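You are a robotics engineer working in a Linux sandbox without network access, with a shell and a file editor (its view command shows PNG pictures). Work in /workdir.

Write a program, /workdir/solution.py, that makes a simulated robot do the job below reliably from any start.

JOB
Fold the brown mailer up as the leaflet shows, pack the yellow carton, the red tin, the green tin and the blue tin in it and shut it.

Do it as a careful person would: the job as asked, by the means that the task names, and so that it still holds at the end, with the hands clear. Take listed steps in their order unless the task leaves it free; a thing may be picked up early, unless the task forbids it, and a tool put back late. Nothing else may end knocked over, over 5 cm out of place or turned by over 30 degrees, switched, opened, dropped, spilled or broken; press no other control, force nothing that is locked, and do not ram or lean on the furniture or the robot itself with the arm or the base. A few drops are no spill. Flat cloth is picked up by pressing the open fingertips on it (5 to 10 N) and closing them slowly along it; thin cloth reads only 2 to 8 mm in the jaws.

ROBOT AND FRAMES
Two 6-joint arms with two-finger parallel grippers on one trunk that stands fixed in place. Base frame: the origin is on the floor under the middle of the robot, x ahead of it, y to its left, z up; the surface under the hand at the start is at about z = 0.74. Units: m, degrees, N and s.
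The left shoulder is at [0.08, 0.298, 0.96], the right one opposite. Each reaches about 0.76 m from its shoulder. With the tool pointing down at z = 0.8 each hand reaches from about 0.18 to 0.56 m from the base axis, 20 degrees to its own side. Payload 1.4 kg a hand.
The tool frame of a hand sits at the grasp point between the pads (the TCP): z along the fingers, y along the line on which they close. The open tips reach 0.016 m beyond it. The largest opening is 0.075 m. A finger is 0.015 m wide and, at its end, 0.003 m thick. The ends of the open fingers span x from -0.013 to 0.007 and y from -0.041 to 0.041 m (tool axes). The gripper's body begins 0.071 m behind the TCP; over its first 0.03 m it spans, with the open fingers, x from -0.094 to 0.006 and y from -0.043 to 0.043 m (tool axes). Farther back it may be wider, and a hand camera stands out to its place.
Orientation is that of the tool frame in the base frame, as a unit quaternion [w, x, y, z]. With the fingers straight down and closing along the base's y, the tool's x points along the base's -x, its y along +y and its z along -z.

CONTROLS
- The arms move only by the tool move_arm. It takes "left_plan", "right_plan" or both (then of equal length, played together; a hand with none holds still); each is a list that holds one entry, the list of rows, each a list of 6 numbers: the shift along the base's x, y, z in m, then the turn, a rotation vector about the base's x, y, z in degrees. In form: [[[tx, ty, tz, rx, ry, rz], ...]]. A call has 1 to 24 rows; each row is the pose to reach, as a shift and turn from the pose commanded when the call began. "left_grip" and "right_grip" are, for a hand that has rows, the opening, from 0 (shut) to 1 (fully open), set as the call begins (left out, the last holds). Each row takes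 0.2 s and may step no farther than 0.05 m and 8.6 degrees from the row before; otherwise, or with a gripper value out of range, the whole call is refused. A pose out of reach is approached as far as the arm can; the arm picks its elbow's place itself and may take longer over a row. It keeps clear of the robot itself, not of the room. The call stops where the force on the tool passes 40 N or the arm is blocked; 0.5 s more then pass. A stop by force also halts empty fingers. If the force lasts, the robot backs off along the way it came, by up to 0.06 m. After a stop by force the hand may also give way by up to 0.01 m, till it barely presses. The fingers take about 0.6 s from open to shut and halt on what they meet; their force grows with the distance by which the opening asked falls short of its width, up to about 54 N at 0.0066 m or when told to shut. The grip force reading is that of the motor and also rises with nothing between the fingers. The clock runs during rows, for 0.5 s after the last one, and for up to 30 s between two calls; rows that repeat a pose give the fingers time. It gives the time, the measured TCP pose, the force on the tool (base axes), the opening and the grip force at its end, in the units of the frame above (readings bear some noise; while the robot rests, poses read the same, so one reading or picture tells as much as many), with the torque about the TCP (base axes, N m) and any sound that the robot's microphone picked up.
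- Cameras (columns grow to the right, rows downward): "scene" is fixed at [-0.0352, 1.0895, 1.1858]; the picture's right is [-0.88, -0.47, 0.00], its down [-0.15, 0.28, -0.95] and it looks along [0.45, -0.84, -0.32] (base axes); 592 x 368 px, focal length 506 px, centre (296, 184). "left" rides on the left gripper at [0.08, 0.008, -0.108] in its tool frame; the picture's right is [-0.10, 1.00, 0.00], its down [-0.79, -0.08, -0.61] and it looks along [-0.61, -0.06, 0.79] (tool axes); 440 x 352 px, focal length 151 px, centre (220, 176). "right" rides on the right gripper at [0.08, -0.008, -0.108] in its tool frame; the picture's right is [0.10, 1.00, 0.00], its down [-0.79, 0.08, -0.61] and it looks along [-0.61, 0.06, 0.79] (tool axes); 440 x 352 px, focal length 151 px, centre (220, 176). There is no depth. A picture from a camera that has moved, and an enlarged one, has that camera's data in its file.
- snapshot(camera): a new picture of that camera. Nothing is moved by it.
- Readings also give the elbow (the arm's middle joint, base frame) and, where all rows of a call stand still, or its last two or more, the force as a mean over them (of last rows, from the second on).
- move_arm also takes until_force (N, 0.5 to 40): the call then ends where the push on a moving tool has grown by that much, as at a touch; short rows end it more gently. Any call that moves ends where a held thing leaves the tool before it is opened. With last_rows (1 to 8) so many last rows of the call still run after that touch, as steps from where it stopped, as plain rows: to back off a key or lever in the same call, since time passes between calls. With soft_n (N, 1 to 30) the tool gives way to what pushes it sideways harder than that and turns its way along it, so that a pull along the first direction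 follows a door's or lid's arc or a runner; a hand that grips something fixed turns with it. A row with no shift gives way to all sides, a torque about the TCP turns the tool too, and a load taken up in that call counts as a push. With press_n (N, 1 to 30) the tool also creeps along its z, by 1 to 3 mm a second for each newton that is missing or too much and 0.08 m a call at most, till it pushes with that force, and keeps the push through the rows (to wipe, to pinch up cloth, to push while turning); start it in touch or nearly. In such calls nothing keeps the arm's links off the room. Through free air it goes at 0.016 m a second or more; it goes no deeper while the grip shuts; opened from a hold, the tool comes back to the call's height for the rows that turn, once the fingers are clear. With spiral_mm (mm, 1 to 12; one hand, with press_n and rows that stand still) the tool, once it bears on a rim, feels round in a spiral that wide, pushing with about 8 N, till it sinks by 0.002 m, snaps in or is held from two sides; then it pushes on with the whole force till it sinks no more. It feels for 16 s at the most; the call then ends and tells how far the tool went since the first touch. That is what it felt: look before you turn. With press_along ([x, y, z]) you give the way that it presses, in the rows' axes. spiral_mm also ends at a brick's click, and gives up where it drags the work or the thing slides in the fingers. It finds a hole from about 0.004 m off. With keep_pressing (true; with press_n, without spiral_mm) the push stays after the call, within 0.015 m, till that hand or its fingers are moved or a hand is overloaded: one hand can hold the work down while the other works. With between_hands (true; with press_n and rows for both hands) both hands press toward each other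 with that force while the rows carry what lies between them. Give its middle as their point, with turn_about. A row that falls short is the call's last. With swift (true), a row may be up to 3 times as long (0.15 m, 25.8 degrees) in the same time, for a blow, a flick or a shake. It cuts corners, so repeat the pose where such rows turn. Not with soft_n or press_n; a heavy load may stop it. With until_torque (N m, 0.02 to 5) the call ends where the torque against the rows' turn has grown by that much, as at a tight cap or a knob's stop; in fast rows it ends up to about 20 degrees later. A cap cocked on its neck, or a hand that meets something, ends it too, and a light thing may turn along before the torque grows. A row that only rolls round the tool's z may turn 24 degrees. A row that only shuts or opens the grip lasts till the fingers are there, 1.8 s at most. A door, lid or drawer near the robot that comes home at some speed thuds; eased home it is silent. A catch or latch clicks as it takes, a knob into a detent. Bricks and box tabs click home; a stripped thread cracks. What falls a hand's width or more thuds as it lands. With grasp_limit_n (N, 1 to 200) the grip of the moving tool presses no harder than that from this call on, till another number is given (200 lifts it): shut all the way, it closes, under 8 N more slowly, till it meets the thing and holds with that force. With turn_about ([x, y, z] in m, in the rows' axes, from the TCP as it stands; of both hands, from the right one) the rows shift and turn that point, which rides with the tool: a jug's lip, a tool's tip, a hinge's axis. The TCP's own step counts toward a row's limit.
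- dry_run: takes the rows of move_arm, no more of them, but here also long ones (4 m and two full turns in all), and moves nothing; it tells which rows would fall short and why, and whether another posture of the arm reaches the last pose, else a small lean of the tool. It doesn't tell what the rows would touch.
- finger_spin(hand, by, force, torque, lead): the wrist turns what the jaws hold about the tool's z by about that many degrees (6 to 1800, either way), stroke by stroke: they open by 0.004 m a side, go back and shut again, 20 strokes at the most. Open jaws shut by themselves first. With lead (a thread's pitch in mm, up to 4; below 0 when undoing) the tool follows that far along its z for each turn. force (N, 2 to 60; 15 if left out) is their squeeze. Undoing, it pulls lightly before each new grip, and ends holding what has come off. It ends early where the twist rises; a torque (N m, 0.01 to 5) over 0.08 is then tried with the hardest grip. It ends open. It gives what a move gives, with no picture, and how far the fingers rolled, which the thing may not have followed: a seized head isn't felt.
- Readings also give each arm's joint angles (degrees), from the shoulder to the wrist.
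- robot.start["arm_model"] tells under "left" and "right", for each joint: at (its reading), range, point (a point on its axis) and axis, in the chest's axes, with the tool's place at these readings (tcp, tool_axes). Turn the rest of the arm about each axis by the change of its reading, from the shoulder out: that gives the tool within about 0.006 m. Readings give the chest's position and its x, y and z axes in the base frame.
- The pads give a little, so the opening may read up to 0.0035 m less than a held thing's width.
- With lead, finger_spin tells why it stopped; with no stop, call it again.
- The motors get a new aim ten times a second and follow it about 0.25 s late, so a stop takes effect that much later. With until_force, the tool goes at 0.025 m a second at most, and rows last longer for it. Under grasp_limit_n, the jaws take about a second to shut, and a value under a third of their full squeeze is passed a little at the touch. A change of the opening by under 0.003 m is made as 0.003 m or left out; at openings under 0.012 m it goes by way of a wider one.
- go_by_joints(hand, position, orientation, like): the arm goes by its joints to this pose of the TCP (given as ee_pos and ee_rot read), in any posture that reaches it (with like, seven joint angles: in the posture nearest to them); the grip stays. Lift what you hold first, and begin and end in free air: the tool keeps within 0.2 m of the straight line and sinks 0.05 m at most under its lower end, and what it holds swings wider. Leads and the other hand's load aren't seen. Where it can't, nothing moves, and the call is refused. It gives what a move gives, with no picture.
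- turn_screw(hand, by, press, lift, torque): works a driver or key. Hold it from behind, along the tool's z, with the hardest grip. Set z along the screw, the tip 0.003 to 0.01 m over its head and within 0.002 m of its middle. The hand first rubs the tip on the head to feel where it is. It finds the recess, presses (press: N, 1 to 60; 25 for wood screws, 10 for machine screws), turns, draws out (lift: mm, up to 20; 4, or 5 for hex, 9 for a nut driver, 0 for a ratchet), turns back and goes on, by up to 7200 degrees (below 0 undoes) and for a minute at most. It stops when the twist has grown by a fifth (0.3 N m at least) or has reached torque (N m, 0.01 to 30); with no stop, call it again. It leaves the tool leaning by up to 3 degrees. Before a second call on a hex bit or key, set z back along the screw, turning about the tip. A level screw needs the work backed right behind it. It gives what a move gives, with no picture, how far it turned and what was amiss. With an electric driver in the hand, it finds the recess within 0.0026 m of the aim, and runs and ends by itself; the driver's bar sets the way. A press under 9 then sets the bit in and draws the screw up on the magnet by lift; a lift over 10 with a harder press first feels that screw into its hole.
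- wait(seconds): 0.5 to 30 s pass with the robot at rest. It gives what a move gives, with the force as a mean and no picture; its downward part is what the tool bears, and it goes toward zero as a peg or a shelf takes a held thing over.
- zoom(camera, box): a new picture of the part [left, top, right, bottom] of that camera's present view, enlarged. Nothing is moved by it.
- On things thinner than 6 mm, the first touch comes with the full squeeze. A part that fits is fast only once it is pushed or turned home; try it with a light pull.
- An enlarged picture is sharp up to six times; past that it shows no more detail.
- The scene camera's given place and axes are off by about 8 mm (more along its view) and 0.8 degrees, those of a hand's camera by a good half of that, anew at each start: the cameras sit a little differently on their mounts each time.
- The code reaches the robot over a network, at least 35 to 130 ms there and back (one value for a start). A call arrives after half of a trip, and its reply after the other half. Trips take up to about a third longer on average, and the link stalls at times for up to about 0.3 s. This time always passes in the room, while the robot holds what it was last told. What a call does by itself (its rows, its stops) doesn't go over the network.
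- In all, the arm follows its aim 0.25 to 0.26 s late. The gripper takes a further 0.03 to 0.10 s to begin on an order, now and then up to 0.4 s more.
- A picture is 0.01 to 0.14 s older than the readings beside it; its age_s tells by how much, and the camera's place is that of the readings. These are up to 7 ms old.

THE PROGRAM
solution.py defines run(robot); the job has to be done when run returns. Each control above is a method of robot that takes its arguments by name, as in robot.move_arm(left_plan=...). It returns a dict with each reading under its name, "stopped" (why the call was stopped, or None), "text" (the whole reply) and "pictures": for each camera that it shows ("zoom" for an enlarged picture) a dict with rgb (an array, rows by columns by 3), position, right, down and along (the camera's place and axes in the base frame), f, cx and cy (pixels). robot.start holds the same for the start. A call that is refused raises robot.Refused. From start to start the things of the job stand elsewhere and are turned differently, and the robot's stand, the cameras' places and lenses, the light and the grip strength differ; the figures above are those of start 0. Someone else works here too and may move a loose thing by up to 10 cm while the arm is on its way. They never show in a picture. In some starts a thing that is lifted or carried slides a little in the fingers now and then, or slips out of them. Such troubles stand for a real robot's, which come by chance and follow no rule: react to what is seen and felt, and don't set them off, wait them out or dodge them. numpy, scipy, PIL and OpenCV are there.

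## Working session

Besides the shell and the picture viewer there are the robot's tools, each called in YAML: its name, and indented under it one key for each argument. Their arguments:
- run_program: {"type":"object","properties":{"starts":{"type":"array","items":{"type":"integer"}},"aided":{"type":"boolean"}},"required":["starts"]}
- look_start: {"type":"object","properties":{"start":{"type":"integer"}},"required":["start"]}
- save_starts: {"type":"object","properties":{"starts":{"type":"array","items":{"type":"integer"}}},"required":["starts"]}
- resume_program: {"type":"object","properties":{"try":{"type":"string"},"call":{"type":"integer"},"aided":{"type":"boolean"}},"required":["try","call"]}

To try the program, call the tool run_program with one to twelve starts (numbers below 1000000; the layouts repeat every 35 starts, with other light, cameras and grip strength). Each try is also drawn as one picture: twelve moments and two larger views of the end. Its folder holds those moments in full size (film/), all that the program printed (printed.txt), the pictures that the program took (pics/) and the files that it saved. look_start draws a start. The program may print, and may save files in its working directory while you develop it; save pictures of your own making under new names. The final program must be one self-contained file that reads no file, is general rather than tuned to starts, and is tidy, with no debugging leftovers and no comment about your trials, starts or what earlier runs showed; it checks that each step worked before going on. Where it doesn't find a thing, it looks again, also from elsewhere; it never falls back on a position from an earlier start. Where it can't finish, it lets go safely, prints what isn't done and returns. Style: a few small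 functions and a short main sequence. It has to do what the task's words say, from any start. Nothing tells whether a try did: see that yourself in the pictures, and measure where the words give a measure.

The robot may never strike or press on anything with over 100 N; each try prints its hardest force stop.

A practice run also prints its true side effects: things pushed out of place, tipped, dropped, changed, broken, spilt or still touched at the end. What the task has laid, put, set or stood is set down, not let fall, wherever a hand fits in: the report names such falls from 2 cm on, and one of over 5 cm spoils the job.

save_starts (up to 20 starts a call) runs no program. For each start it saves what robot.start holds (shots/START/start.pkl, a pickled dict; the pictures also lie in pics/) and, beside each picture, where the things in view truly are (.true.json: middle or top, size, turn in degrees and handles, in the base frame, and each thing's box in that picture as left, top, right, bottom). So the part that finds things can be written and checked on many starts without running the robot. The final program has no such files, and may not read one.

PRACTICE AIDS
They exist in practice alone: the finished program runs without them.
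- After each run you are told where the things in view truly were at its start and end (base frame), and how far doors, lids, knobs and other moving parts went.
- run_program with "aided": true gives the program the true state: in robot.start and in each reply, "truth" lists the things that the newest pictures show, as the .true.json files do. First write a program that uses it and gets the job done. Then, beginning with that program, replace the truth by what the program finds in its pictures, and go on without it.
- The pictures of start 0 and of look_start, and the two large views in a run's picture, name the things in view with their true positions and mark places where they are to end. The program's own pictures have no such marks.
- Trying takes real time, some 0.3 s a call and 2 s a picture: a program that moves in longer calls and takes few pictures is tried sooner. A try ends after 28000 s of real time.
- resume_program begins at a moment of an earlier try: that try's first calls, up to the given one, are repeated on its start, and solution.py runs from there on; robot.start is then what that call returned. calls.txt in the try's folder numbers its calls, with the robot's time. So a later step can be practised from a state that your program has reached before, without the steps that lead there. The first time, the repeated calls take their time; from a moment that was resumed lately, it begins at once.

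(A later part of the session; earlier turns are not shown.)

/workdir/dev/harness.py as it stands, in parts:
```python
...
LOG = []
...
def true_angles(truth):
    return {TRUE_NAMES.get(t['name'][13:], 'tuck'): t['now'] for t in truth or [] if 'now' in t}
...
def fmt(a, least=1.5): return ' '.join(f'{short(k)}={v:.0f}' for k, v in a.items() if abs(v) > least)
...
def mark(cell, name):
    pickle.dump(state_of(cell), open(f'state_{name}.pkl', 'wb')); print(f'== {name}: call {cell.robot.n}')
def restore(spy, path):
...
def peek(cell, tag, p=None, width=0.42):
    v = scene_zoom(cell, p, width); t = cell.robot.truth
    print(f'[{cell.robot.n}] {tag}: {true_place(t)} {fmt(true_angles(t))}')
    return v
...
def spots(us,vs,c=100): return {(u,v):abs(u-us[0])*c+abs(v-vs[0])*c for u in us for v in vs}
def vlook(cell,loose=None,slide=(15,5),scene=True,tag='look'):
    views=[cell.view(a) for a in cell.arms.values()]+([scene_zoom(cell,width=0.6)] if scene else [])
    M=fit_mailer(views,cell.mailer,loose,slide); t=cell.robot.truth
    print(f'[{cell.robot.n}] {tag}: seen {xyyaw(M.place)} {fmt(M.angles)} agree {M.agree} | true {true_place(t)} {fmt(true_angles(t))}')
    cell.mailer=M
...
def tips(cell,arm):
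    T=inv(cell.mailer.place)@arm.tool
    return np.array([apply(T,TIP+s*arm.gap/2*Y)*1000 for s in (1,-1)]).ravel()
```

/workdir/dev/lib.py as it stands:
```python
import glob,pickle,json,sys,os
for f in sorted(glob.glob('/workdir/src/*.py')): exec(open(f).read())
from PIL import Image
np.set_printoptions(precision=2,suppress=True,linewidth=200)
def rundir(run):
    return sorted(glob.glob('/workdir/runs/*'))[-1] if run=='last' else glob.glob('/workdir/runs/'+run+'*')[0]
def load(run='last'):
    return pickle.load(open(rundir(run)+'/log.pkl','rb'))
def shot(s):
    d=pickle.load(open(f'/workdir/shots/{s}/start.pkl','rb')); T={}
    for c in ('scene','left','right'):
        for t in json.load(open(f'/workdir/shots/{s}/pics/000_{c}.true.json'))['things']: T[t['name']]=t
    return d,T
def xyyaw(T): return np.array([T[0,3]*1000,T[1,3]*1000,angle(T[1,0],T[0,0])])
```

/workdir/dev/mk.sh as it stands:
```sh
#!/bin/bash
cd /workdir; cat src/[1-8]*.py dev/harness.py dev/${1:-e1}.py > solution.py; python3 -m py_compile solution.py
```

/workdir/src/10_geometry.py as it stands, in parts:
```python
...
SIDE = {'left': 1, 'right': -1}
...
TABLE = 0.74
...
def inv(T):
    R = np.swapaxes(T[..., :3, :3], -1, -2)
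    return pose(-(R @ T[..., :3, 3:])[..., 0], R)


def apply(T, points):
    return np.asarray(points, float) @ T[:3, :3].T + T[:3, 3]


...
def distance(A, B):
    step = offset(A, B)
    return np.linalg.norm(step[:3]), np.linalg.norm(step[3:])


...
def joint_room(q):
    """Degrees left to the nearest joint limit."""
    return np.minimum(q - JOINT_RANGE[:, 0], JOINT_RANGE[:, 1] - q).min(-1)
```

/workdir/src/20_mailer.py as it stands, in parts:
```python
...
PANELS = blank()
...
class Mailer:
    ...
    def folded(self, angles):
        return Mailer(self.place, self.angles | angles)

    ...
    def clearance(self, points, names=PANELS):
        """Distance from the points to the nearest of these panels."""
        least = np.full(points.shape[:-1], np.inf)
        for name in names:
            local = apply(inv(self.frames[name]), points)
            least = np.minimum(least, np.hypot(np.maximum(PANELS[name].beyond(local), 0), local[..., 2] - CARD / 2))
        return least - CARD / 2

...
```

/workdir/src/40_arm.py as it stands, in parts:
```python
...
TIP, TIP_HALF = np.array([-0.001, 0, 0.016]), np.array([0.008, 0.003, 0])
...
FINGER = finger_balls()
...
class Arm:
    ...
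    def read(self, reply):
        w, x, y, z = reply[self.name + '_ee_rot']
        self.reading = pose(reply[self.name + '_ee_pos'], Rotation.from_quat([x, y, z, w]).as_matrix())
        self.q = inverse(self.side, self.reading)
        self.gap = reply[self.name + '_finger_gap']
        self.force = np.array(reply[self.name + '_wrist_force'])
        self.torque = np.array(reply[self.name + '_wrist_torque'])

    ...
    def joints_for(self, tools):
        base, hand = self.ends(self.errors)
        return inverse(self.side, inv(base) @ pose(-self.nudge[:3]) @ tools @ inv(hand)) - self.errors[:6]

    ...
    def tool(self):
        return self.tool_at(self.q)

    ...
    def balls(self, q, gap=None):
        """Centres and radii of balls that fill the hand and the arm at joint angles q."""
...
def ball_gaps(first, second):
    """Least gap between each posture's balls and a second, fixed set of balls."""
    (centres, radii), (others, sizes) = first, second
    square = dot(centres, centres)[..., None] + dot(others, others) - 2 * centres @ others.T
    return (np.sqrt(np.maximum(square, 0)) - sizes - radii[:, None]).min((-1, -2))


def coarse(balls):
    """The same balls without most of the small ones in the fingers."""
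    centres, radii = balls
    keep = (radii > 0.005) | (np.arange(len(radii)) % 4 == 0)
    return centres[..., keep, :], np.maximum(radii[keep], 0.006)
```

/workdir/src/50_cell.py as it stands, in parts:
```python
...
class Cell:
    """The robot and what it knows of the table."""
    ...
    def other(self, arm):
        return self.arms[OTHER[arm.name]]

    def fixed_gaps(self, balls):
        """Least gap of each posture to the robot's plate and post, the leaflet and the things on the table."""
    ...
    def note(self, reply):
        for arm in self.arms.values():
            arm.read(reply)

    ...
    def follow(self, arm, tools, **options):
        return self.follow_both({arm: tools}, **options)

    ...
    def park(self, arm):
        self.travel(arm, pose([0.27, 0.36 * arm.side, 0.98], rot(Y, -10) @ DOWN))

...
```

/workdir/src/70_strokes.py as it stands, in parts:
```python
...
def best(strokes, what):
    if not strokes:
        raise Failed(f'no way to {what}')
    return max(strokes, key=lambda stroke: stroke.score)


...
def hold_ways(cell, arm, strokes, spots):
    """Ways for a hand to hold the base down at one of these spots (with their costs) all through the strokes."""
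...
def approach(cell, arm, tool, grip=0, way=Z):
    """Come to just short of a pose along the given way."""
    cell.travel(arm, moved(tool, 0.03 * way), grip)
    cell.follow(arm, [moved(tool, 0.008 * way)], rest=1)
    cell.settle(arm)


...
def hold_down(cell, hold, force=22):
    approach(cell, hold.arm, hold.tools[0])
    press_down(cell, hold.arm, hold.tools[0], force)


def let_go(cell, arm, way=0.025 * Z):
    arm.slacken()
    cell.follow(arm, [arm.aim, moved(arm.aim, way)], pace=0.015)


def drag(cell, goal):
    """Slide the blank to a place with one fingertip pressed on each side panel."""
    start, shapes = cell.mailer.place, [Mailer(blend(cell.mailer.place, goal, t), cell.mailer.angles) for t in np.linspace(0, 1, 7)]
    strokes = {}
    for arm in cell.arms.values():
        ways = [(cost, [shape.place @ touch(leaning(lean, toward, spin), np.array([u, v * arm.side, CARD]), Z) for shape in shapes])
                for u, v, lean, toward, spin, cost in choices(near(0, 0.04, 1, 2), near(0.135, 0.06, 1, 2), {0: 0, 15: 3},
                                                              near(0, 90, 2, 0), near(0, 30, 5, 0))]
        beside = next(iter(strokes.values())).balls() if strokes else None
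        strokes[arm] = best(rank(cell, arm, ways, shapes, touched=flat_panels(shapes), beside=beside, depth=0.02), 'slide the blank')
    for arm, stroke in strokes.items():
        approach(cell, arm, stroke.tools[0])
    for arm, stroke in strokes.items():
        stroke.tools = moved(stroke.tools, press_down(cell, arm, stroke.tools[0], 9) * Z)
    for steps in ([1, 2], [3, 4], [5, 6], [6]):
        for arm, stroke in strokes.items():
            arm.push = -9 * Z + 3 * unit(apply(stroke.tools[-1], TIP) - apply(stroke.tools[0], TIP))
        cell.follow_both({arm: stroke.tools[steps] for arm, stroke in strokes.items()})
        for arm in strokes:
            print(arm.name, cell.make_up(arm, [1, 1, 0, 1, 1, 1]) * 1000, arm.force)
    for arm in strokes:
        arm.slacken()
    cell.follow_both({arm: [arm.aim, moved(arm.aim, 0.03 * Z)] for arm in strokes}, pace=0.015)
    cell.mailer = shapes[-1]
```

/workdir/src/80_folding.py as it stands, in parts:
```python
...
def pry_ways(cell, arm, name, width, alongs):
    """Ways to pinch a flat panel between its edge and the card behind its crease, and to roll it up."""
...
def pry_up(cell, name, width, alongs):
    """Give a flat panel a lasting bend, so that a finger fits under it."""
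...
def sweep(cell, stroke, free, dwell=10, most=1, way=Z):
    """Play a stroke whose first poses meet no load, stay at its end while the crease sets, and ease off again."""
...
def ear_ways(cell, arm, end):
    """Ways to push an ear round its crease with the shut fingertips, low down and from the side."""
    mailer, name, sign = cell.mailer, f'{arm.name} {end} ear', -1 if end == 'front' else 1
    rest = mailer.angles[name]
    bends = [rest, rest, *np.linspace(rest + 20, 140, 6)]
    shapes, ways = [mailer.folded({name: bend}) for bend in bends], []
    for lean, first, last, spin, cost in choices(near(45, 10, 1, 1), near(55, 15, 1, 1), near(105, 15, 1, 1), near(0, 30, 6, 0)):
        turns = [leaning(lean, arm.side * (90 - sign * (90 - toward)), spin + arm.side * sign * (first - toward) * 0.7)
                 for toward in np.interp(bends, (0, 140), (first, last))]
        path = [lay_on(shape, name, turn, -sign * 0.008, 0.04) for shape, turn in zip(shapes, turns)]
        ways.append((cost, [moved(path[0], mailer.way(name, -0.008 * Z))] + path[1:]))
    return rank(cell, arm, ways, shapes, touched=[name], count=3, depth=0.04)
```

View /workdir/runs/038_start14/film.png

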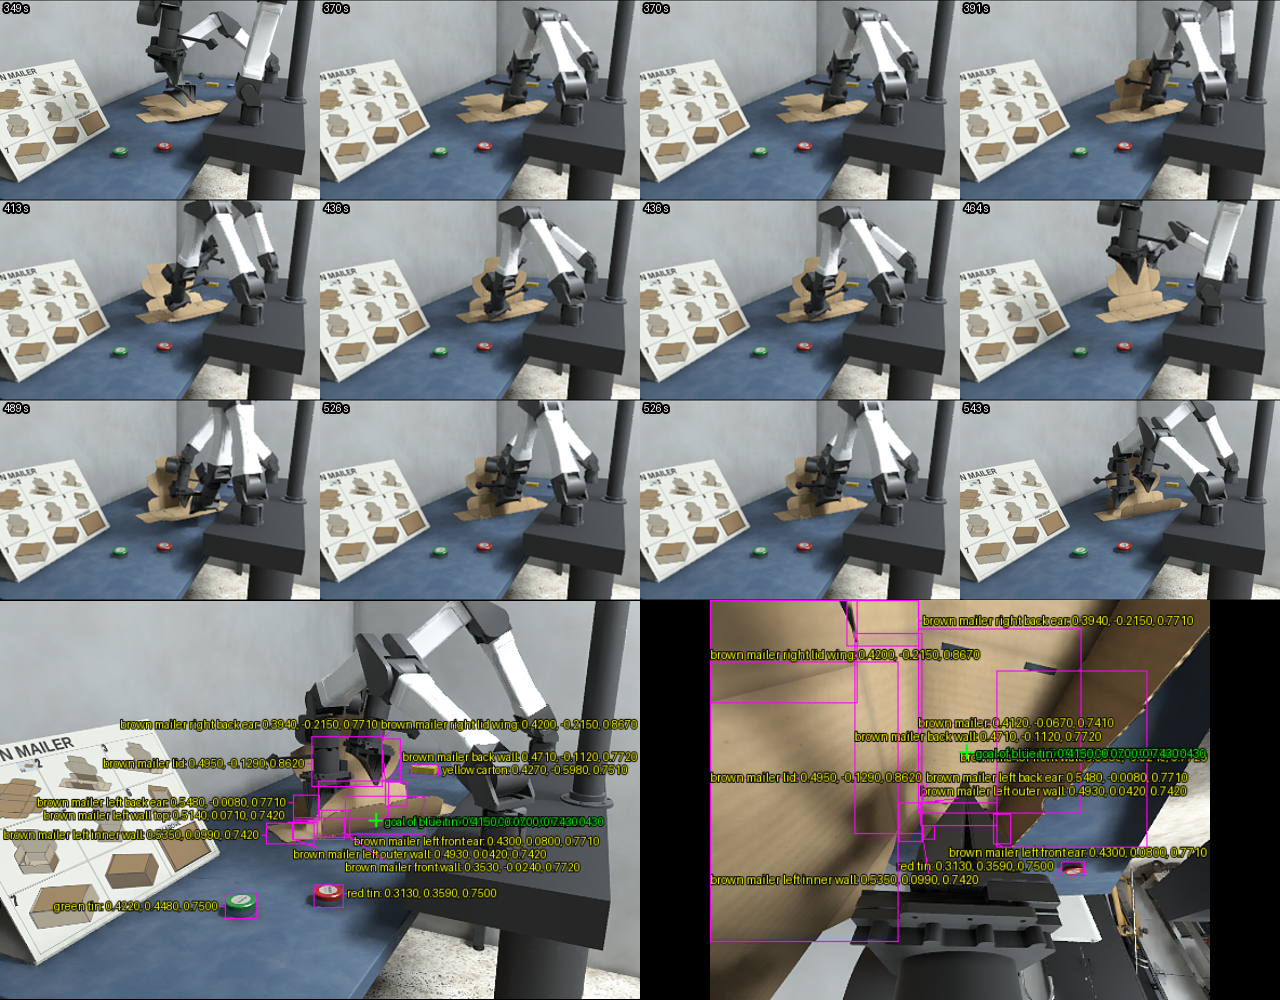

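```bash
cd /workdir; cat > /tmp/c.py <<'E'
exec(open('/workdir/dev/lib.py').read())
class S: pass
d,_=shot(14); r=S(); r.start=d; cell=Cell(r); L,R=cell.arms.values()
import re
res=[]
for f in sorted(glob.glob('/workdir/runs/*/log.pkl')):
    try: lg=pickle.load(open(f,'rb'))
    except Exception as e: continue
    for e in lg:
        if e['name']=='move_arm':
            cell.note(e['r']); a,b=L.balls(L.q),R.balls(R.q)
            dd=np.linalg.norm(a[0][:,None]-b[0],axis=2)-a[1][:,None]-b[1]; i,j=np.unravel_index(dd.argmin(),dd.shape)
            m=re.search(r'\(row.*would meet.*\)',e['r']['text'])
            res.append((dd.min()*1000,f[14:25],e['n'],i,j,m and m.group(0)))
for x in res:
    if x[-1]: print(x)
seen=set()
for x in sorted(res,key=lambda x:x[0])[:200]:
    k=(x[1],x[3],x[4])
    if k not in seen and x[0]<45: seen.add(k); print(x)
E
python3 /tmp/c.py | cut -c1-220 | head -60
```

```text
Traceback (most recent call last):
  File "/tmp/c.py", line 10, in <module>
    if e['name']=='move_arm':
       ~^^^^^^^^
KeyError: 'name'
```

```bash
cd /workdir; sed -i "s/if e\['name'\]=='move_arm':/if e.get('name')=='move_arm':/" /tmp/c.py; python3 /tmp/c.py | cut -c1-220 | head -60
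```

```text
(np.float64(66.8600217191745), '010_start14', 51, np.int64(110), np.int64(103), "(row 19: the arm would meet the robot's body; short by 0.012 m and 2.0 degrees)")
(np.float64(67.40176240060781), '010_start14', 55, np.int64(110), np.int64(103), "(row 1: the arm would meet the robot's body; short by 0.004 m and 0.0 degrees)")
(np.float64(58.130186432031145), '011_start14', 51, np.int64(110), np.int64(103), "(row 19: the arm would meet the robot's body; short by 0.005 m and 1.0 degrees)")
(np.float64(223.43001747969652), '023_start14', 100, np.int64(128), np.int64(126), "(row 5: the arm would meet the robot's body; short by 0.017 m and 5.0 degrees)")
(np.float64(25.953855958968205), '038_start14', 301, np.int64(109), np.int64(46), '(row 6: the arm would meet the other arm; short by 0.024 m and 6.0 degrees)')
(np.float64(25.973016938526353), '038_start14', 302, np.int64(109), np.int64(46), '(row 1: the arm would meet the other arm; short by 0.023 m and 7.0 degrees)')
(np.float64(26.00822260661748), '038_start14', 303, np.int64(109), np.int64(46), '(row 1: the arm would meet the other arm; short by 0.024 m and 7.0 degrees)')
(np.float64(14.198725921875607), '015_start14', 67, np.int64(46), np.int64(46), None)
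(np.float64(23.086188530526787), '015_start14', 73, np.int64(105), np.int64(46), None)
(np.float64(25.953855958968205), '038_start14', 301, np.int64(109), np.int64(46), '(row 6: the arm would meet the other arm; short by 0.024 m and 6.0 degrees)')
(np.float64(27.9157555589737), '025_start14', 100, np.int64(128), np.int64(110), None)
(np.float64(30.775433522188372), '036_start14', 290, np.int64(96), np.int64(105), None)
(np.float64(31.69531666001847), '025_start14', 180, np.int64(97), np.int64(93), None)
(np.float64(32.57608885334538), '024_start14', 176, np.int64(105), np.int64(96), None)
(np.float64(34.52037646634461), '024_start14', 116, np.int64(128), np.int64(110), None)
(np.float64(35.09212790229362), '025_start14', 157, np.int64(105), np.int64(96), None)
(np.float64(35.98684081350231), '025_start14', 136, np.int64(46), np.int64(99), None)
(np.float64(36.1593090503706), '025_start14', 163, np.int64(105), np.int64(110), None)
(np.float64(36.209400814693524), '024_start14', 175, np.int64(46), np.int64(99), None)
(np.float64(36.43045887454891), '024_start14', 130, np.int64(128), np.int64(123), None)
(np.float64(36.786738196681895), '036_start14', 286, np.int64(38), np.int64(105), None)
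(np.float64(38.285173844390044), '022_start14', 155, np.int64(128), np.int64(123), None)
(np.float64(38.67481089201469), '025_start14', 115, np.int64(46), np.int64(96), None)
(np.float64(38.701426564946374), '025_start14', 156, np.int64(103), np.int64(110), None)
(np.float64(38.95627868641884), '033_start14', 257, np.int64(41), np.int64(96), None)
(np.float64(41.04452952783642), '034_start14', 263, np.int64(41), np.int64(96), None)
(np.float64(41.65132447905384), '023_start14', 93, np.int64(99), np.int64(102), None)
(np.float64(42.150085899292094), '024_start14', 113, np.int64(109), np.int64(110), None)
(np.float64(42.583822567671106), '024_start14', 129, np.int64(128), np.int64(122), None)
(np.float64(43.06742064091314), '013_start14', 93, np.int64(110), np.int64(103), None)
(np.float64(43.47020212259108), '024_start14', 117, np.int64(103), np.int64(110), None)
(np.float64(44.16391534291108), '024_start14', 111, np.int64(93), np.int64(110), None)
```

```bash
cd /workdir; python3 - <<'E'
p='src/70_strokes.py'; s=open(p).read()
s=s.replace("""    for arm, stroke in strokes.items():
        approach(cell, arm, stroke.tools[0])
""","""    cell.park(cell.arms['right'])
    for arm, stroke in strokes.items():
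        approach(cell, arm, stroke.tools[0])
""")
open(p,'w').write(s)
E
dev/mk.sh e9
```

```text
(no output)
```

resume_program:
  try: "036_start14"
  call: 299
  aided: true

```text
start 14: the program ran to its end; ended at 668 s after 92 calls; force stops 0; side effects: none; picture: runs/039_start14/film.png
truly, at the start (base frame, m): brown mailer middle [0.372, 0.043, 0.741], turned -92.0 degrees; yellow carton middle [0.529, -0.175, 0.751], turned -54.0 degrees; brown mailer inside top [0.376, 0.043, 0.743], turned -92.0 degrees; red tin middle [0.313, 0.359, 0.75], turned 120.0 degrees; green tin middle [0.526, 0.245, 0.75], turned -123.0 degrees; blue tin middle [0.27, -0.25, 0.75], turned -76.0 degrees; brown mailer right front ear middle [0.272, -0.082, 0.741], turned to -0.0 degrees (shut 90.0, open 0.0); brown mailer right outer wall middle [0.367, -0.093, 0.741], turned to 0.0 degrees (shut 90.0, open 0.0); brown mailer front wall middle [0.276, 0.047, 0.741], turned to 0.0 degrees (shut 90.0, open 0.0); brown mailer right wall top middle [0.365, -0.129, 0.741], turned to 0.0 degrees (shut 90.0, open 0.0); brown mailer right inner wall middle [0.364, -0.164, 0.741], turned to 0.0 degrees (shut 90.0, open 0.0); brown mailer left front ear middle [0.282, 0.175, 0.741], turned to -0.0 degrees (shut 90.0, open 0.0); brown mailer left outer wall middle [0.378, 0.179, 0.741], turned to 0.0 degrees (shut 90.0, open 0.0); brown mailer left wall top middle [0.379, 0.215, 0.741], turned to 0.0 degrees (shut 90.0, open 0.0); brown mailer right back ear middle [0.462, -0.089, 0.741], turned to 0.0 degrees (shut 90.0, open 0.0); brown mailer left inner wall middle [0.381, 0.25, 0.741], turned to 0.0 degrees (shut 90.0, open 0.0)
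truly, at the end (base frame, m): brown mailer middle [0.388, -0.084, 0.742], turned -84.0 degrees; yellow carton middle [0.427, -0.598, 0.751], turned 0.0 degrees; brown mailer inside top [0.392, -0.084, 0.743], turned -84.0 degrees; red tin middle [0.313, 0.359, 0.75], turned 120.0 degrees; green tin middle [0.422, 0.448, 0.75], turned 90.0 degrees; blue tin middle [0.305, -0.603, 0.75], turned 32.0 degrees; brown mailer right front ear middle [0.33, -0.22, 0.771], turned to 0.0 degrees (shut 90.0, open 0.0); brown mailer right wall top middle [0.408, -0.255, 0.742], turned to -0.8 degrees (shut 90.0, open 0.0); brown mailer right inner wall middle [0.412, -0.29, 0.742], turned to 0.8 degrees (shut 90.0, open 0.0); brown mailer right outer wall middle [0.404, -0.219, 0.742], turned to 0.1 degrees (shut 90.0, open 0.0); brown mailer right back ear middle [0.478, -0.204, 0.77], turned to -0.3 degrees (shut 90.0, open 0.0); brown mailer right lid wing middle [0.504, -0.186, 0.864], turned to 24.8 degrees (shut 90.0, open 0.0); brown mailer front wall middle [0.315, -0.093, 0.772], turned to 72.5 degrees (shut 90.0, open 0.0); brown mailer back wall middle [0.464, -0.076, 0.772], turned to 67.8 degrees (shut 90.0, open 0.0); brown mailer lid middle [0.5, -0.072, 0.859], turned to -0.0 degrees (shut 90.0, open 0.0); brown mailer tuck flap middle [0.534, -0.068, 0.944], turned to 0.2 degrees (shut 90.0, open 0.0)
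truly, parts that move: brown mailer right front ear turns from 90 (shut) to 0 (open) degrees: -0 at the start, -0 to -0 on the way, 0 at the end; brown mailer right outer wall turns from 90 (shut) to 0 (open) degrees: 0 at the start, -0.1 to 0.3 on the way, 0.1 at the end; brown mailer front wall turns from 90 (shut) to 0 (open) degrees: 0 at the start, 0 to 73.4 on the way, 72.5 at the end; brown mailer right wall top turns from 90 (shut) to 0 (open) degrees: 0 at the start, -0.8 to 0.4 on the way, -0.8 at the end; brown mailer right inner wall turns from 90 (shut) to 0 (open) degrees: 0 at the start, -0.1 to 0.9 on the way, 0.8 at the end; brown mailer left front ear turns from 90 (shut) to 0 (open) degrees: -0 at the start, -0 to -0 on the way, 0 at the end; brown mailer left outer wall turns from 90 (shut) to 0 (open) degrees: 0 at the start, -0.2 to 0.1 on the way, 0.1 at the end; brown mailer left wall top turns from 90 (shut) to 0 (open) degrees: 0 at the start, -0.8 to 11.9 on the way, -0.8 at the end
left 12.508753599515092 [ 6.8 -2.7  9.9]
right 8.69727102665291 [-4.6  1.8  6.7]
left 1.9218674376100113 [ 6.1 -2.1  9.9]
right 1.8698906681628948 [-7.3  2.3  8.7]
left 4.733928232433419 [ 6.6 -2.8  8.5]
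right 2.2910549442304973 [-6.6  0.6  7.9]
left 4.862437085601065 [ 5.6 -3.5  9.3]
right 1.3404998301747613 [-2.7  0.1 10.3]
[322] look: seen [374.9 -72.4  -1.1] front=74 back=68 lid=2 RW=21 agree 355 | true [379. -72.  -1. 741.   0.] 
left 1.6309147606931427 [ 0.7  3.6 11.4]
right 8.438325708029696 [-7.3  2.8 12.8]
left 2.9912500518169742 [ 3.1  2.2 10.5]
right 9.195321368997224 [-9.6  3.1 15.8]
left 2.532866893337954 [0.2 3.2 8.8]
right 3.671763339130366 [-11.    2.   15.8]
left 1.3325761181771143 [1.2 4.6 9.8]
right 2.6359618964734466 [-3.3  2.8 12.2]
[341] look: seen [382.7 -80.9   5.7] front=75 back=66 lid=4 RW=21 agree 388 | true [387. -80.   6. 742.   0.] 
== pose2: call 341
pry left inner right 8.649486848529428 51.5 [ 0. -0. -1.]
[ 2.5  3.2 22.2] 0.0747 [-40.  240.5  -2.7 -39.5 165.8  -0.2]
[ 0.7  2.3 22.5] 0.0738 [-39.8 240.1  -2.9 -39.3 166.4  -0.2]
[ 1.5  2.3 22.2] 0.0734 [-40.7 238.2  13.7 -40.3 166.1   0.2] 7.1
[ 1.5  2.2 17.8] 0.0682 [-40.7 231.9  29.5 -40.6 169.7   1.5] 16.0
[ 2.8  1.8 12.3] 0.0668 [-41.1 223.7  42.4 -41.  170.3   2.4] 32.9
[-1.4  1.  11.1] 0.0608 [-40.4 210.8  50.8 -40.6 171.4   4.4] 47.1
[367] look: seen [383.7 -82.4   6. ] front=75 back=66 lid=4 LI=13 RW=21 agree 504 | true [389. -85.   6. 742.   0.] LI=16 front=72 back=68
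pry right inner right 8.6478387942959 51.49999999999999 [-0.  0. -1.]
[-0.7  3.9 21.8] 0.0743 [ -40.  -170.1    2.5  -40.3 -244.4    1.9]
[ 2.6 -0.2 19.7] 0.0515 [ -40.6 -184.4    2.   -40.8 -235.9    2.4]
[ 0.1 -0.4 21.5] 0.05 [ -40.5 -183.2    2.2  -40.5 -232.    13.2] 0.8
[-1.8  0.5 17.6] 0.0499 [ -40.5 -183.9    2.9  -40.2 -228.9   24.6] 0.8
[-0.5  1.  15.4] 0.0497 [ -40.1 -183.7    3.7  -39.7 -222.6   34.6] 0.8
[ 1.3  3.1 14.5] 0.0497 [ -40.8 -184.4    4.3  -39.9 -215.2   43.3] 0.8
[391] look: seen [383.5 -83.4   5.9] front=74 back=66 lid=4 LI=13 RW=21 RT=-3 RI=3 agree 514 | true [388. -84.   6. 742.   0.] RW=25 front=72 back=68
== pried: call 391
```

```bash
cd /workdir; cat >> dev/harness.py <<'E'
def all_true(cell):
    """Angles from all newest pictures."""
    t={}
    for e in LOG[-6:]:
        if e['r'].get('pictures'): t.update(true_angles(e['r'].get('truth')))
    return t
def tlook(cell,guess={},scene=True):
    cell.mailer=cell.mailer.folded(guess)
    vlook(cell,{k:4 for k,v in cell.mailer.angles.items() if abs(v)>3},scene=scene)
    t=all_true(cell); print('      all true:',fmt(t)); cell.mailer=cell.mailer.folded({k:v for k,v in t.items()})
E
cat > dev/e9.py <<'E'
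def experiment(spy):
    cell = restore(spy,'/workdir/runs/039_start14/state_pried.pkl')
    cell.mailer=cell.mailer.folded({'right top':0,'right inner':0})
    side='right'
    pry_up(cell,side+' inner',0.0633+0.001,{0:0,-0.008:1})
    tlook(cell,{side+' inner':16})
    mark(cell,'pried')
    for side in SIDE:
        arm=cell.arms[side]
        ss=[best(ear_ways(cell,arm,e),'ear') for e in ('front','back')]
        h=best(hold_ways(cell,cell.other(arm),ss,spots((0,-0.02,0.02),(0,-0.03*arm.side,-0.06*arm.side))),'hold')
        print([s.score for s in ss],h.score,h.tools[0][:3,2],apply(inv(cell.mailer.place),apply(h.tools[0],TIP))*1000)
        cell.park(arm); hold_down(cell,h); print(h.arm.force,tips(cell,h.arm))
        for e in ('front','back'):
            s=best(ear_ways(cell,arm,e),'ear'); print(s.tools[0][:3,2],s.tools[-1][:3,2])
            sweep(cell,s,2,5,0.5,way=-s.tools[0][:3,2])
            cell.follow(arm,s.tools[-2:-6:-1]); let_go(cell,arm,-0.05*arm.tool[:3,2]); peek(cell,'released')
            tlook(cell,{f'{side} {e} ear':75},scene=False)
        let_go(cell,h.arm,-0.08*h.arm.tool[:3,2])
        mark(cell,side+'ears')
E
dev/mk.sh e9; cat > /tmp/c.py <<'E'
exec(open('/workdir/dev/lib.py').read())
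exec(open('/workdir/dev/harness.py').read())
class S: pass
cell=restore(S(),'/workdir/runs/039_start14/state_pried.pkl')
for side in SIDE:
    arm=cell.arms[side]
    print([(s.score,s.arm.name,distance(*s.tools[[0,-1]])[1],s.tools[0][:3,2]) for s in pry_ways(cell,arm,'right inner',0.0643,{0:0,-0.008:1})])
    for e in ('front','back'):
        print(side,e,[(s.score,s.tools[0][:3,2],s.tools[-1][:3,2]) for s in ear_ways(cell,arm,e)])
E
python3 /tmp/c.py
```

```text
[]
left front [(np.float64(6.0096580590025095), array([ 0.3, -0.6, -0.7]), array([-0.1, -0.7, -0.7])), (np.float64(5.0096580590025095), array([ 0.3, -0.6, -0.7]), array([ 0.1, -0.7, -0.7])), (np.float64(4.213630426354564), array([ 0.4, -0.4, -0.8]), array([ 0.1, -0.6, -0.8]))]
left back [(np.float64(3.842907029111947), array([-0.2, -0.8, -0.6]), array([ 0.3, -0.8, -0.6])), (np.float64(3.796467345731539), array([-0.2, -0.8, -0.6]), array([ 0.1, -0.8, -0.6])), (np.float64(2.4617056944319953), array([-0.2, -0.7, -0.7]), array([ 0.3, -0.7, -0.7]))]
[(np.float64(6.67968838255964), 'right', np.float64(51.49999999999999), array([ 0.1,  0. , -1. ])), (np.float64(5.0), 'right', np.float64(43.49999999999998), array([ 0.1,  0. , -1. ])), (np.float64(2.0), 'right', np.float64(37.49999999999999), array([ 0.1,  0. , -1. ])), (np.float64(-1.0), 'right', np.float64(31.49999999999999), array([ 0.1,  0. , -1. ]))]
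right front [(np.float64(7.997944506539799), array([ 0.5,  0.5, -0.7]), array([-0.1,  0.7, -0.7])), (np.float64(7.697531780040683), array([ 0.3,  0.6, -0.7]), array([-0.3,  0.7, -0.7])), (np.float64(7.3516354571126135), array([ 0.3,  0.6, -0.7]), array([-0.3,  0.7, -0.7]))]
right back []
```

```bash
cd /workdir; cat >> dev/lib.py <<'E'
def why_not(cell, arm, ways, shapes, gap=0, touched=(), ignored=(), beside=None, count=1, depth=0.03, top=6):
    cost, tools = (np.array(column) for column in zip(*ways)); joints = arm.joints_for(tools); reach = joint_room(joints).min(1)
    keep=np.nonzero(reach>3)[0][:1500]; print(len(ways),'ways',len(keep),'in reach; best reach',reach.max())
    if not len(keep):
        i=reach.argmax(); print(joints[i]); return []
    cats={}
    for step,shape in enumerate(shapes):
        centres, radii = balls = arm.balls(joints[keep, step], gap)
        back = np.r_[np.tile(TIP[2] - FINGER[:, 2], 2), np.ones(len(radii) - 2 * len(FINGER))]
        g={'fixed':cell.fixed_gaps(balls),'table':(centres[..., 2] - TABLE - radii)[:, back > 0.03].min(1) * 2}
        for n in PANELS:
            if n in ignored: continue
            m=back>depth if n in touched else back>-1
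            g[n]=(shape.clearance(centres[:,m],[n])-radii[m]).min(1)
        if beside is not None: g['beside']=(ball_gaps(coarse(balls), beside) - 0.014) / 2
        for k,v in g.items(): cats[k,step]=v
    keys=list(cats); A=np.array([cats[k] for k in keys])*1000
    for j in np.argsort(-A.min(0))[:top]:
        o=np.argsort(A[:,j])[:4]; print(keep[j],'cost',cost[keep[j]],'reach %.0f'%reach[keep[j]],tools[keep[j],0,:3,2],tools[keep[j],0,:3,0],[(keys[i],round(A[i,j],1)) for i in o])
    return []
E
cat > /tmp/c.py <<'E'
exec(open('/workdir/dev/lib.py').read())
exec(open('/workdir/dev/harness.py').read())
class S: pass
cell=restore(S(),'/workdir/runs/039_start14/state_pried.pkl')
rank=why_not
for side in SIDE: ear_ways(cell,cell.arms[side],'back')
E
python3 /tmp/c.py | sed 's/np.float64//g'
```

```text
351 ways 79 in reach; best reach 42.69440355869714
317 cost 3 reach 31 [-0.2 -0.8 -0.6] [-0.9 -0.1  0.4] [(('left wing', 7), (6.8)), (('fixed', 0), (7.0)), (('left back ear', 1), (7.4)), (('back', 7), (10.4))]
331 cost 2 reach 32 [-0.2 -0.8 -0.6] [-1.   0.2  0. ] [(('left back ear', 1), (5.8)), (('left back ear', 2), (11.3)), (('left back ear', 0), (11.5)), (('left wing', 7), (14.1))]
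344 cost 3 reach 7 [-0.2 -0.8 -0.6] [-1.   0.2  0. ] [(('left back ear', 1), (5.8)), (('left back ear', 2), (10.8)), (('left inner', 7), (11.4)), (('left back ear', 0), (11.5))]
213 cost 1 reach 6 [-0.2 -0.7 -0.7] [-0.9 -0.1  0.4] [(('left back ear', 1), (5.6)), (('left back ear', 2), (10.6)), (('left back ear', 0), (10.9)), (('left back ear', 3), (16.9))]
227 cost 2 reach 9 [-0.2 -0.7 -0.7] [-1.   0.2  0. ] [(('left back ear', 1), (5.4)), (('left back ear', 2), (8.4)), (('left back ear', 0), (9.9)), (('left back ear', 3), (14.2))]
96 cost 2 reach 8 [-0.1 -0.6 -0.8] [-0.9 -0.2  0.3] [(('left back ear', 1), (5.0)), (('left wing', 1), (6.7)), (('left back ear', 2), (7.7)), (('left back ear', 0), (9.8))]
351 ways 7 in reach; best reach 15.380270125952336
81 cost 3 reach 10 [-0.3  0.5 -0.8] [-0.4  0.7  0.6] [(('right wing', 0), (-2.3)), (('right wing', 7), (3.3)), (('right back ear', 1), (3.7)), (('right wing', 1), (4.5))]
115 cost 3 reach 8 [-0.3  0.5 -0.8] [-0.6 -0.7 -0.3] [(('right wing', 3), (-10.7)), (('right wing', 5), (-9.3)), (('right wing', 6), (-8.9)), (('right wing', 4), (-8.6))]
101 cost 2 reach 15 [-0.3  0.5 -0.8] [-0.1 -0.9 -0.5] [(('right wing', 3), (-14.2)), (('right wing', 5), (-13.9)), (('right wing', 7), (-13.3)), (('right wing', 0), (-12.8))]
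88 cost 3 reach 15 [-0.3  0.5 -0.8] [-0.1 -0.9 -0.5] [(('right wing', 5), (-14.6)), (('right wing', 6), (-13.3)), (('right wing', 0), (-12.8)), (('right wing', 7), (-12.3))]
102 cost 2 reach 8 [-0.3  0.5 -0.8] [-0.6 -0.7 -0.3] [(('right wing', 3), (-14.9)), (('right wing', 5), (-14.4)), (('right wing', 6), (-13.6)), (('right wing', 7), (-11.3))]
114 cost 3 reach 15 [-0.3  0.5 -0.8] [-0.1 -0.9 -0.5] [(('right wing', 3), (-15.2)), (('right wing', 0), (-12.8)), (('right wing', 2), (-12.2)), (('right wing', 4), (-12.1))]
```

```bash
cd /workdir; sed -i 's/choices(near(45, 10, 1, 1), near(55, 15, 1, 1), near(105, 15, 1, 1), near(0, 30, 6, 0))/choices(near(46, 8, 2, 0.7), near(58, 13, 2, 0.7), near(105, 15, 1, 1), near(0, 30, 6, 0))/' src/80_folding.py; time python3 /tmp/c.py | sed 's/np.float64//g'
```

```text
975 ways 236 in reach; best reach 56.03381541455387
930 cost 3.0999999999999996 reach 26 [-0.2 -0.9 -0.5] [-0.8  0.4 -0.4] [(('left back ear', 1), (8.1)), (('left back ear', 0), (12.7)), (('left back ear', 2), (13.0)), (('left wing', 5), (18.4))]
955 cost 2.8 reach 27 [-0.  -0.9 -0.5] [-1.  0.  0.] [(('left back ear', 1), (7.3)), (('left back ear', 0), (10.9)), (('left back ear', 2), (12.9)), (('back', 7), (14.5))]
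916 cost 2.0999999999999996 reach 26 [-0.2 -0.9 -0.5] [-1.   0.2  0. ] [(('fixed', 0), (7.3)), (('left back ear', 1), (8.6)), (('fixed', 1), (12.3)), (('left back ear', 0), (14.3))]
969 cost 3.8 reach 27 [-0.  -0.9 -0.5] [-0.9  0.2 -0.4] [(('left back ear', 1), (7.0)), (('left back ear', 0), (10.1)), (('front', 7), (10.5)), (('left front ear', 7), (11.2))]
696 cost 1.7 reach 9 [-0.4 -0.7 -0.6] [-0.6  0.6 -0.4] [(('left wing', 3), (6.2)), (('left wing', 4), (6.2)), (('left wing', 2), (6.9)), (('left back ear', 1), (7.0))]
525 cost 0.7 reach 6 [-0.2 -0.7 -0.7] [-0.9 -0.1  0.4] [(('left back ear', 1), (6.0)), (('left back ear', 2), (10.6)), (('left back ear', 0), (11.2)), (('left back ear', 3), (17.2))]
975 ways 108 in reach; best reach 31.45168804280364
144 cost 3.0999999999999996 reach 8 [-0.2  0.5 -0.9] [-1.   0.   0.2] [(('right back ear', 1), (4.7)), (('right back ear', 2), (6.2)), (('right wing', 2), (8.9)), (('right wing', 3), (9.0))]
573 cost 2.4 reach 11 [-0.1  0.7 -0.7] [-0.9  0.2  0.4] [(('right back ear', 1), (4.7)), (('right back ear', 2), (6.7)), (('right back ear', 0), (9.6)), (('right back ear', 3), (13.8))]
560 cost 1.4 reach 11 [-0.1  0.7 -0.7] [-0.9  0.2  0.4] [(('right back ear', 1), (4.7)), (('right back ear', 2), (7.2)), (('right wing', 7), (8.3)), (('right back ear', 0), (9.6))]
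132 cost 2.0999999999999996 reach 11 [-0.2  0.5 -0.9] [-0.8  0.5  0.4] [(('right back ear', 1), (3.8)), (('right back ear', 2), (5.6)), (('right back ear', 0), (7.5)), (('right back ear', 3), (10.6))]
389 cost 3.0999999999999996 reach 19 [-0.1  0.6 -0.8] [-1.  -0.2 -0. ] [(('right back ear', 1), (3.4)), (('right wing', 7), (4.5)), (('right back ear', 2), (5.2)), (('right back ear', 0), (7.2))]
377 cost 3.0999999999999996 reach 19 [-0.1  0.6 -0.8] [-1.  -0.2  0. ] [(('right back ear', 1), (3.4)), (('right wing', 7), (4.5)), (('right back ear', 2), (5.2)), (('right back ear', 0), (7.2))]
real	0m2.842s
user	0m2.961s
sys	0m0.074s
```

```bash
cd /workdir; dev/mk.sh e9
```

```text
(no output)
```

resume_program:
  try: "039_start14"
  call: 391
  aided: true

```text
start 14: the program ran to its end; ended at 862 s after 143 calls; force stops 0; side effects: none; picture: runs/040_start14/film.png
truly, at the start (base frame, m): brown mailer middle [0.372, 0.043, 0.741], turned -92.0 degrees; yellow carton middle [0.529, -0.175, 0.751], turned -54.0 degrees; brown mailer inside top [0.376, 0.043, 0.743], turned -92.0 degrees; red tin middle [0.313, 0.359, 0.75], turned 120.0 degrees; green tin middle [0.526, 0.245, 0.75], turned -123.0 degrees; blue tin middle [0.27, -0.25, 0.75], turned -76.0 degrees; brown mailer right front ear middle [0.272, -0.082, 0.741], turned to -0.0 degrees (shut 90.0, open 0.0); brown mailer right outer wall middle [0.367, -0.093, 0.741], turned to 0.0 degrees (shut 90.0, open 0.0); brown mailer front wall middle [0.276, 0.047, 0.741], turned to 0.0 degrees (shut 90.0, open 0.0); brown mailer right wall top middle [0.365, -0.129, 0.741], turned to 0.0 degrees (shut 90.0, open 0.0); brown mailer right inner wall middle [0.364, -0.164,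 0.741], turned to 0.0 degrees (shut 90.0, open 0.0); brown mailer left front ear middle [0.282, 0.175, 0.741], turned to -0.0 degrees (shut 90.0, open 0.0); brown mailer left outer wall middle [0.378, 0.179, 0.741], turned to 0.0 degrees (shut 90.0, open 0.0); brown mailer left wall top middle [0.379, 0.215, 0.741], turned to 0.0 degrees (shut 90.0, open 0.0); brown mailer right back ear middle [0.462, -0.089, 0.741], turned to 0.0 degrees (shut 90.0, open 0.0); brown mailer left inner wall middle [0.381, 0.25, 0.741], turned to 0.0 degrees (shut 90.0, open 0.0)
truly, at the end (base frame, m): brown mailer middle [0.388, -0.083, 0.741], turned -84.0 degrees; yellow carton middle [0.427, -0.598, 0.751], turned 0.0 degrees; brown mailer inside top [0.392, -0.083, 0.743], turned -84.0 degrees; red tin middle [0.313, 0.359, 0.75], turned 120.0 degrees; green tin middle [0.422, 0.448, 0.75], turned 90.0 degrees; blue tin middle [0.305, -0.603, 0.75], turned 32.0 degrees; brown mailer right back ear middle [0.452, -0.181, 0.782], turned to 80.5 degrees (shut 90.0, open 0.0); brown mailer right inner wall middle [0.41, -0.288, 0.75], turned to 15.9 degrees (shut 90.0, open 0.0); brown mailer front wall middle [0.311, -0.091, 0.771], turned to 65.1 degrees (shut 90.0, open 0.0); brown mailer right wall top middle [0.406, -0.254, 0.742], turned to -1.2 degrees (shut 90.0, open 0.0); brown mailer right lid wing middle [0.513, -0.184, 0.861], turned to 24.6 degrees (shut 90.0, open 0.0); brown mailer back wall middle [0.466, -0.074, 0.771], turned to 62.9 degrees (shut 90.0, open 0.0); brown mailer right outer wall middle [0.402, -0.218, 0.742], turned to 0.1 degrees (shut 90.0, open 0.0); brown mailer left front ear middle [0.325, 0.017, 0.782], turned to 76.9 degrees (shut 90.0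, open 0.0); brown mailer left back ear middle [0.429, 0.028, 0.782], turned to 78.5 degrees (shut 90.0, open 0.0); brown mailer lid middle [0.509, -0.07, 0.855], turned to -0.1 degrees (shut 90.0, open 0.0)
truly, parts that move: brown mailer right front ear turns from 90 (shut) to 0 (open) degrees: -0 at the start, -0 to 139 on the way, 81.4 at the end; brown mailer right outer wall turns from 90 (shut) to 0 (open) degrees: 0 at the start, -0.2 to 0.3 on the way, 0.1 at the end; brown mailer front wall turns from 90 (shut) to 0 (open) degrees: 0 at the start, 0 to 83.3 on the way, 65.1 at the end; brown mailer right wall top turns from 90 (shut) to 0 (open) degrees: 0 at the start, -1.4 to 8.6 on the way, -1.2 at the end; brown mailer right inner wall turns from 90 (shut) to 0 (open) degrees: 0 at the start, -0.1 to 48.9 on the way, 15.9 at the end; brown mailer left front ear turns from 90 (shut) to 0 (open) degrees: -0 at the start, -0 to 131.8 on the way, 76.9 at the end; brown mailer left outer wall turns from 90 (shut) to 0 (open) degrees: 0 at the start, -0.2 to 0.1 on the way, 0.1 at the end; brown mailer left wall top turns from 90 (shut) to 0 (open) degrees: 0 at the start, -0.8 to 11.9 on the way, -0.7 at the end
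] step: [388. -83.   6. 741.   0.] RFE=67 front=70 back=63 RI=16 LFE=77 LBE=78
   [-0.4 -1.3 -1. ] [ 0.1  0.1  0.1  0.1 -1.   0.2] [ 1.6  0.3 22.7] None
[496] step: [388. -83.   6. 741.   0.] RFE=90 front=70 back=63 RI=16 LFE=77 LBE=78
   [-1.9 -0.3  0.8] [ 0.2  0.2 -0.   0.6 -0.4 -0.2] [ 0.4  0.1 23.3] None
[498] step: [388. -83.   6. 741.   0.] RFE=116 front=68 back=63 LFE=77 LBE=78 RI=16
   [ 3.8 -1.7 -0.9] [ 0.2  0.2  0.1  0.5 -0.   0.1] [ 1.4  1.6 22.6] None
[500] step: [388. -83.   6. 741.   0.] RFE=138 front=65 back=63 LFE=77 LBE=78 RI=16
[503] end: [388. -83.   6. 741.   0.] RFE=139 front=65 back=63 LFE=77 LBE=78 RI=16
[506] released: [388. -83.   6. 741.   0.] front=65 RFE=81 back=63 RI=16 LFE=77 LBE=78
[508] look: seen [381.1 -83.8   5.7] front=64 back=64 LFE=79 LBE=77 LI=15 RFE=75 RW=23 RI=16 agree 228 | true [388. -83.   6. 741.   0.] front=65 RFE=81 back=63 RI=16 LFE=77 LBE=78
      all true: RFE=81 front=65 back=63 LFE=77 LBE=78 RI=16
[-0.1  0.7 -0.7] [ 0.1  0.7 -0.7]
   [ 8.5 -1.  -4. ] [-0.  -0.2  0.2  0.4 -0.4  0.4] [ 0.3  1.6 22.9] None
[515] step: [388. -83.   6. 741.   0.] RBE=16 front=65 back=68 RI=16 RW=25 LBE=78 LFE=77 RFE=81
   [ 8.5 -2.3 -4.7] [-0.  -0.3  0.5  0.5 -0.6  0.2] [ 0.3  2.1 22. ] None
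[517] step: [388. -83.   6. 741.   0.] RBE=36 front=65 back=68 RI=16 RW=25 LBE=78 LFE=77 RFE=81
   [ 6.  -2.6 -2.8] [-0.  -0.4  0.4  0.1 -0.7  0.4] [-0.2  1.6 23.8] None
[519] step: [388. -83.   6. 741.   0.] RBE=63 front=65 back=68 RI=16 RFE=81 RW=25 LBE=78 LFE=77
   [ 4.6 -2.9 -4.4] [ 0.1 -0.4  0.4 -0.3 -0.8  0.5] [ 1.1  1.9 23.6] None
[521] step: [388. -83.   6. 741.   0.] RBE=89 front=65 back=68 RFE=81 RW=25 RI=16 LBE=78 LFE=77
   [ 3.  -1.9 -1.6] [ 0.  -0.2  0.1 -0.6 -0.7  0.6] [ 0.9  1.  23.4] None
[523] step: [388. -83.   6. 741.   0.] RBE=115 front=65 back=68 RFE=81 RW=25 LBE=78 LFE=77 RI=16
   [-1.8  0.8 -0.2] [ 0.1 -0.4  0.3 -1.3 -0.1  0.8] [ 0.8  2.  23. ] None
[525] step: [388. -83.   6. 741.   0.] RBE=136 front=65 back=63 RFE=81 RW=25 LFE=77 LBE=78
[528] end: [388. -83.   6. 741.   0.] RBE=138 front=65 back=63 RFE=81 RW=25 LFE=77 LBE=78
[531] released: [388. -83.   6. 741.   0.] front=65 back=63 RBE=80 RI=16 RW=25 LFE=77 LBE=78 RFE=81
[533] look: seen [381.3 -84.6   5.7] front=64 back=64 LFE=77 LBE=77 LI=17 RFE=81 RBE=79 RW=23 RI=15 agree 168 | true [388. -83.   6. 741.   0.] front=65 back=63 RBE=80 RI=16 RW=25 LFE=77 LBE=78 RFE=81
      all true: RBE=80 front=65 back=63 RFE=81 RW=25 LFE=77 LBE=78 RI=16
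== rightears: call 534
```

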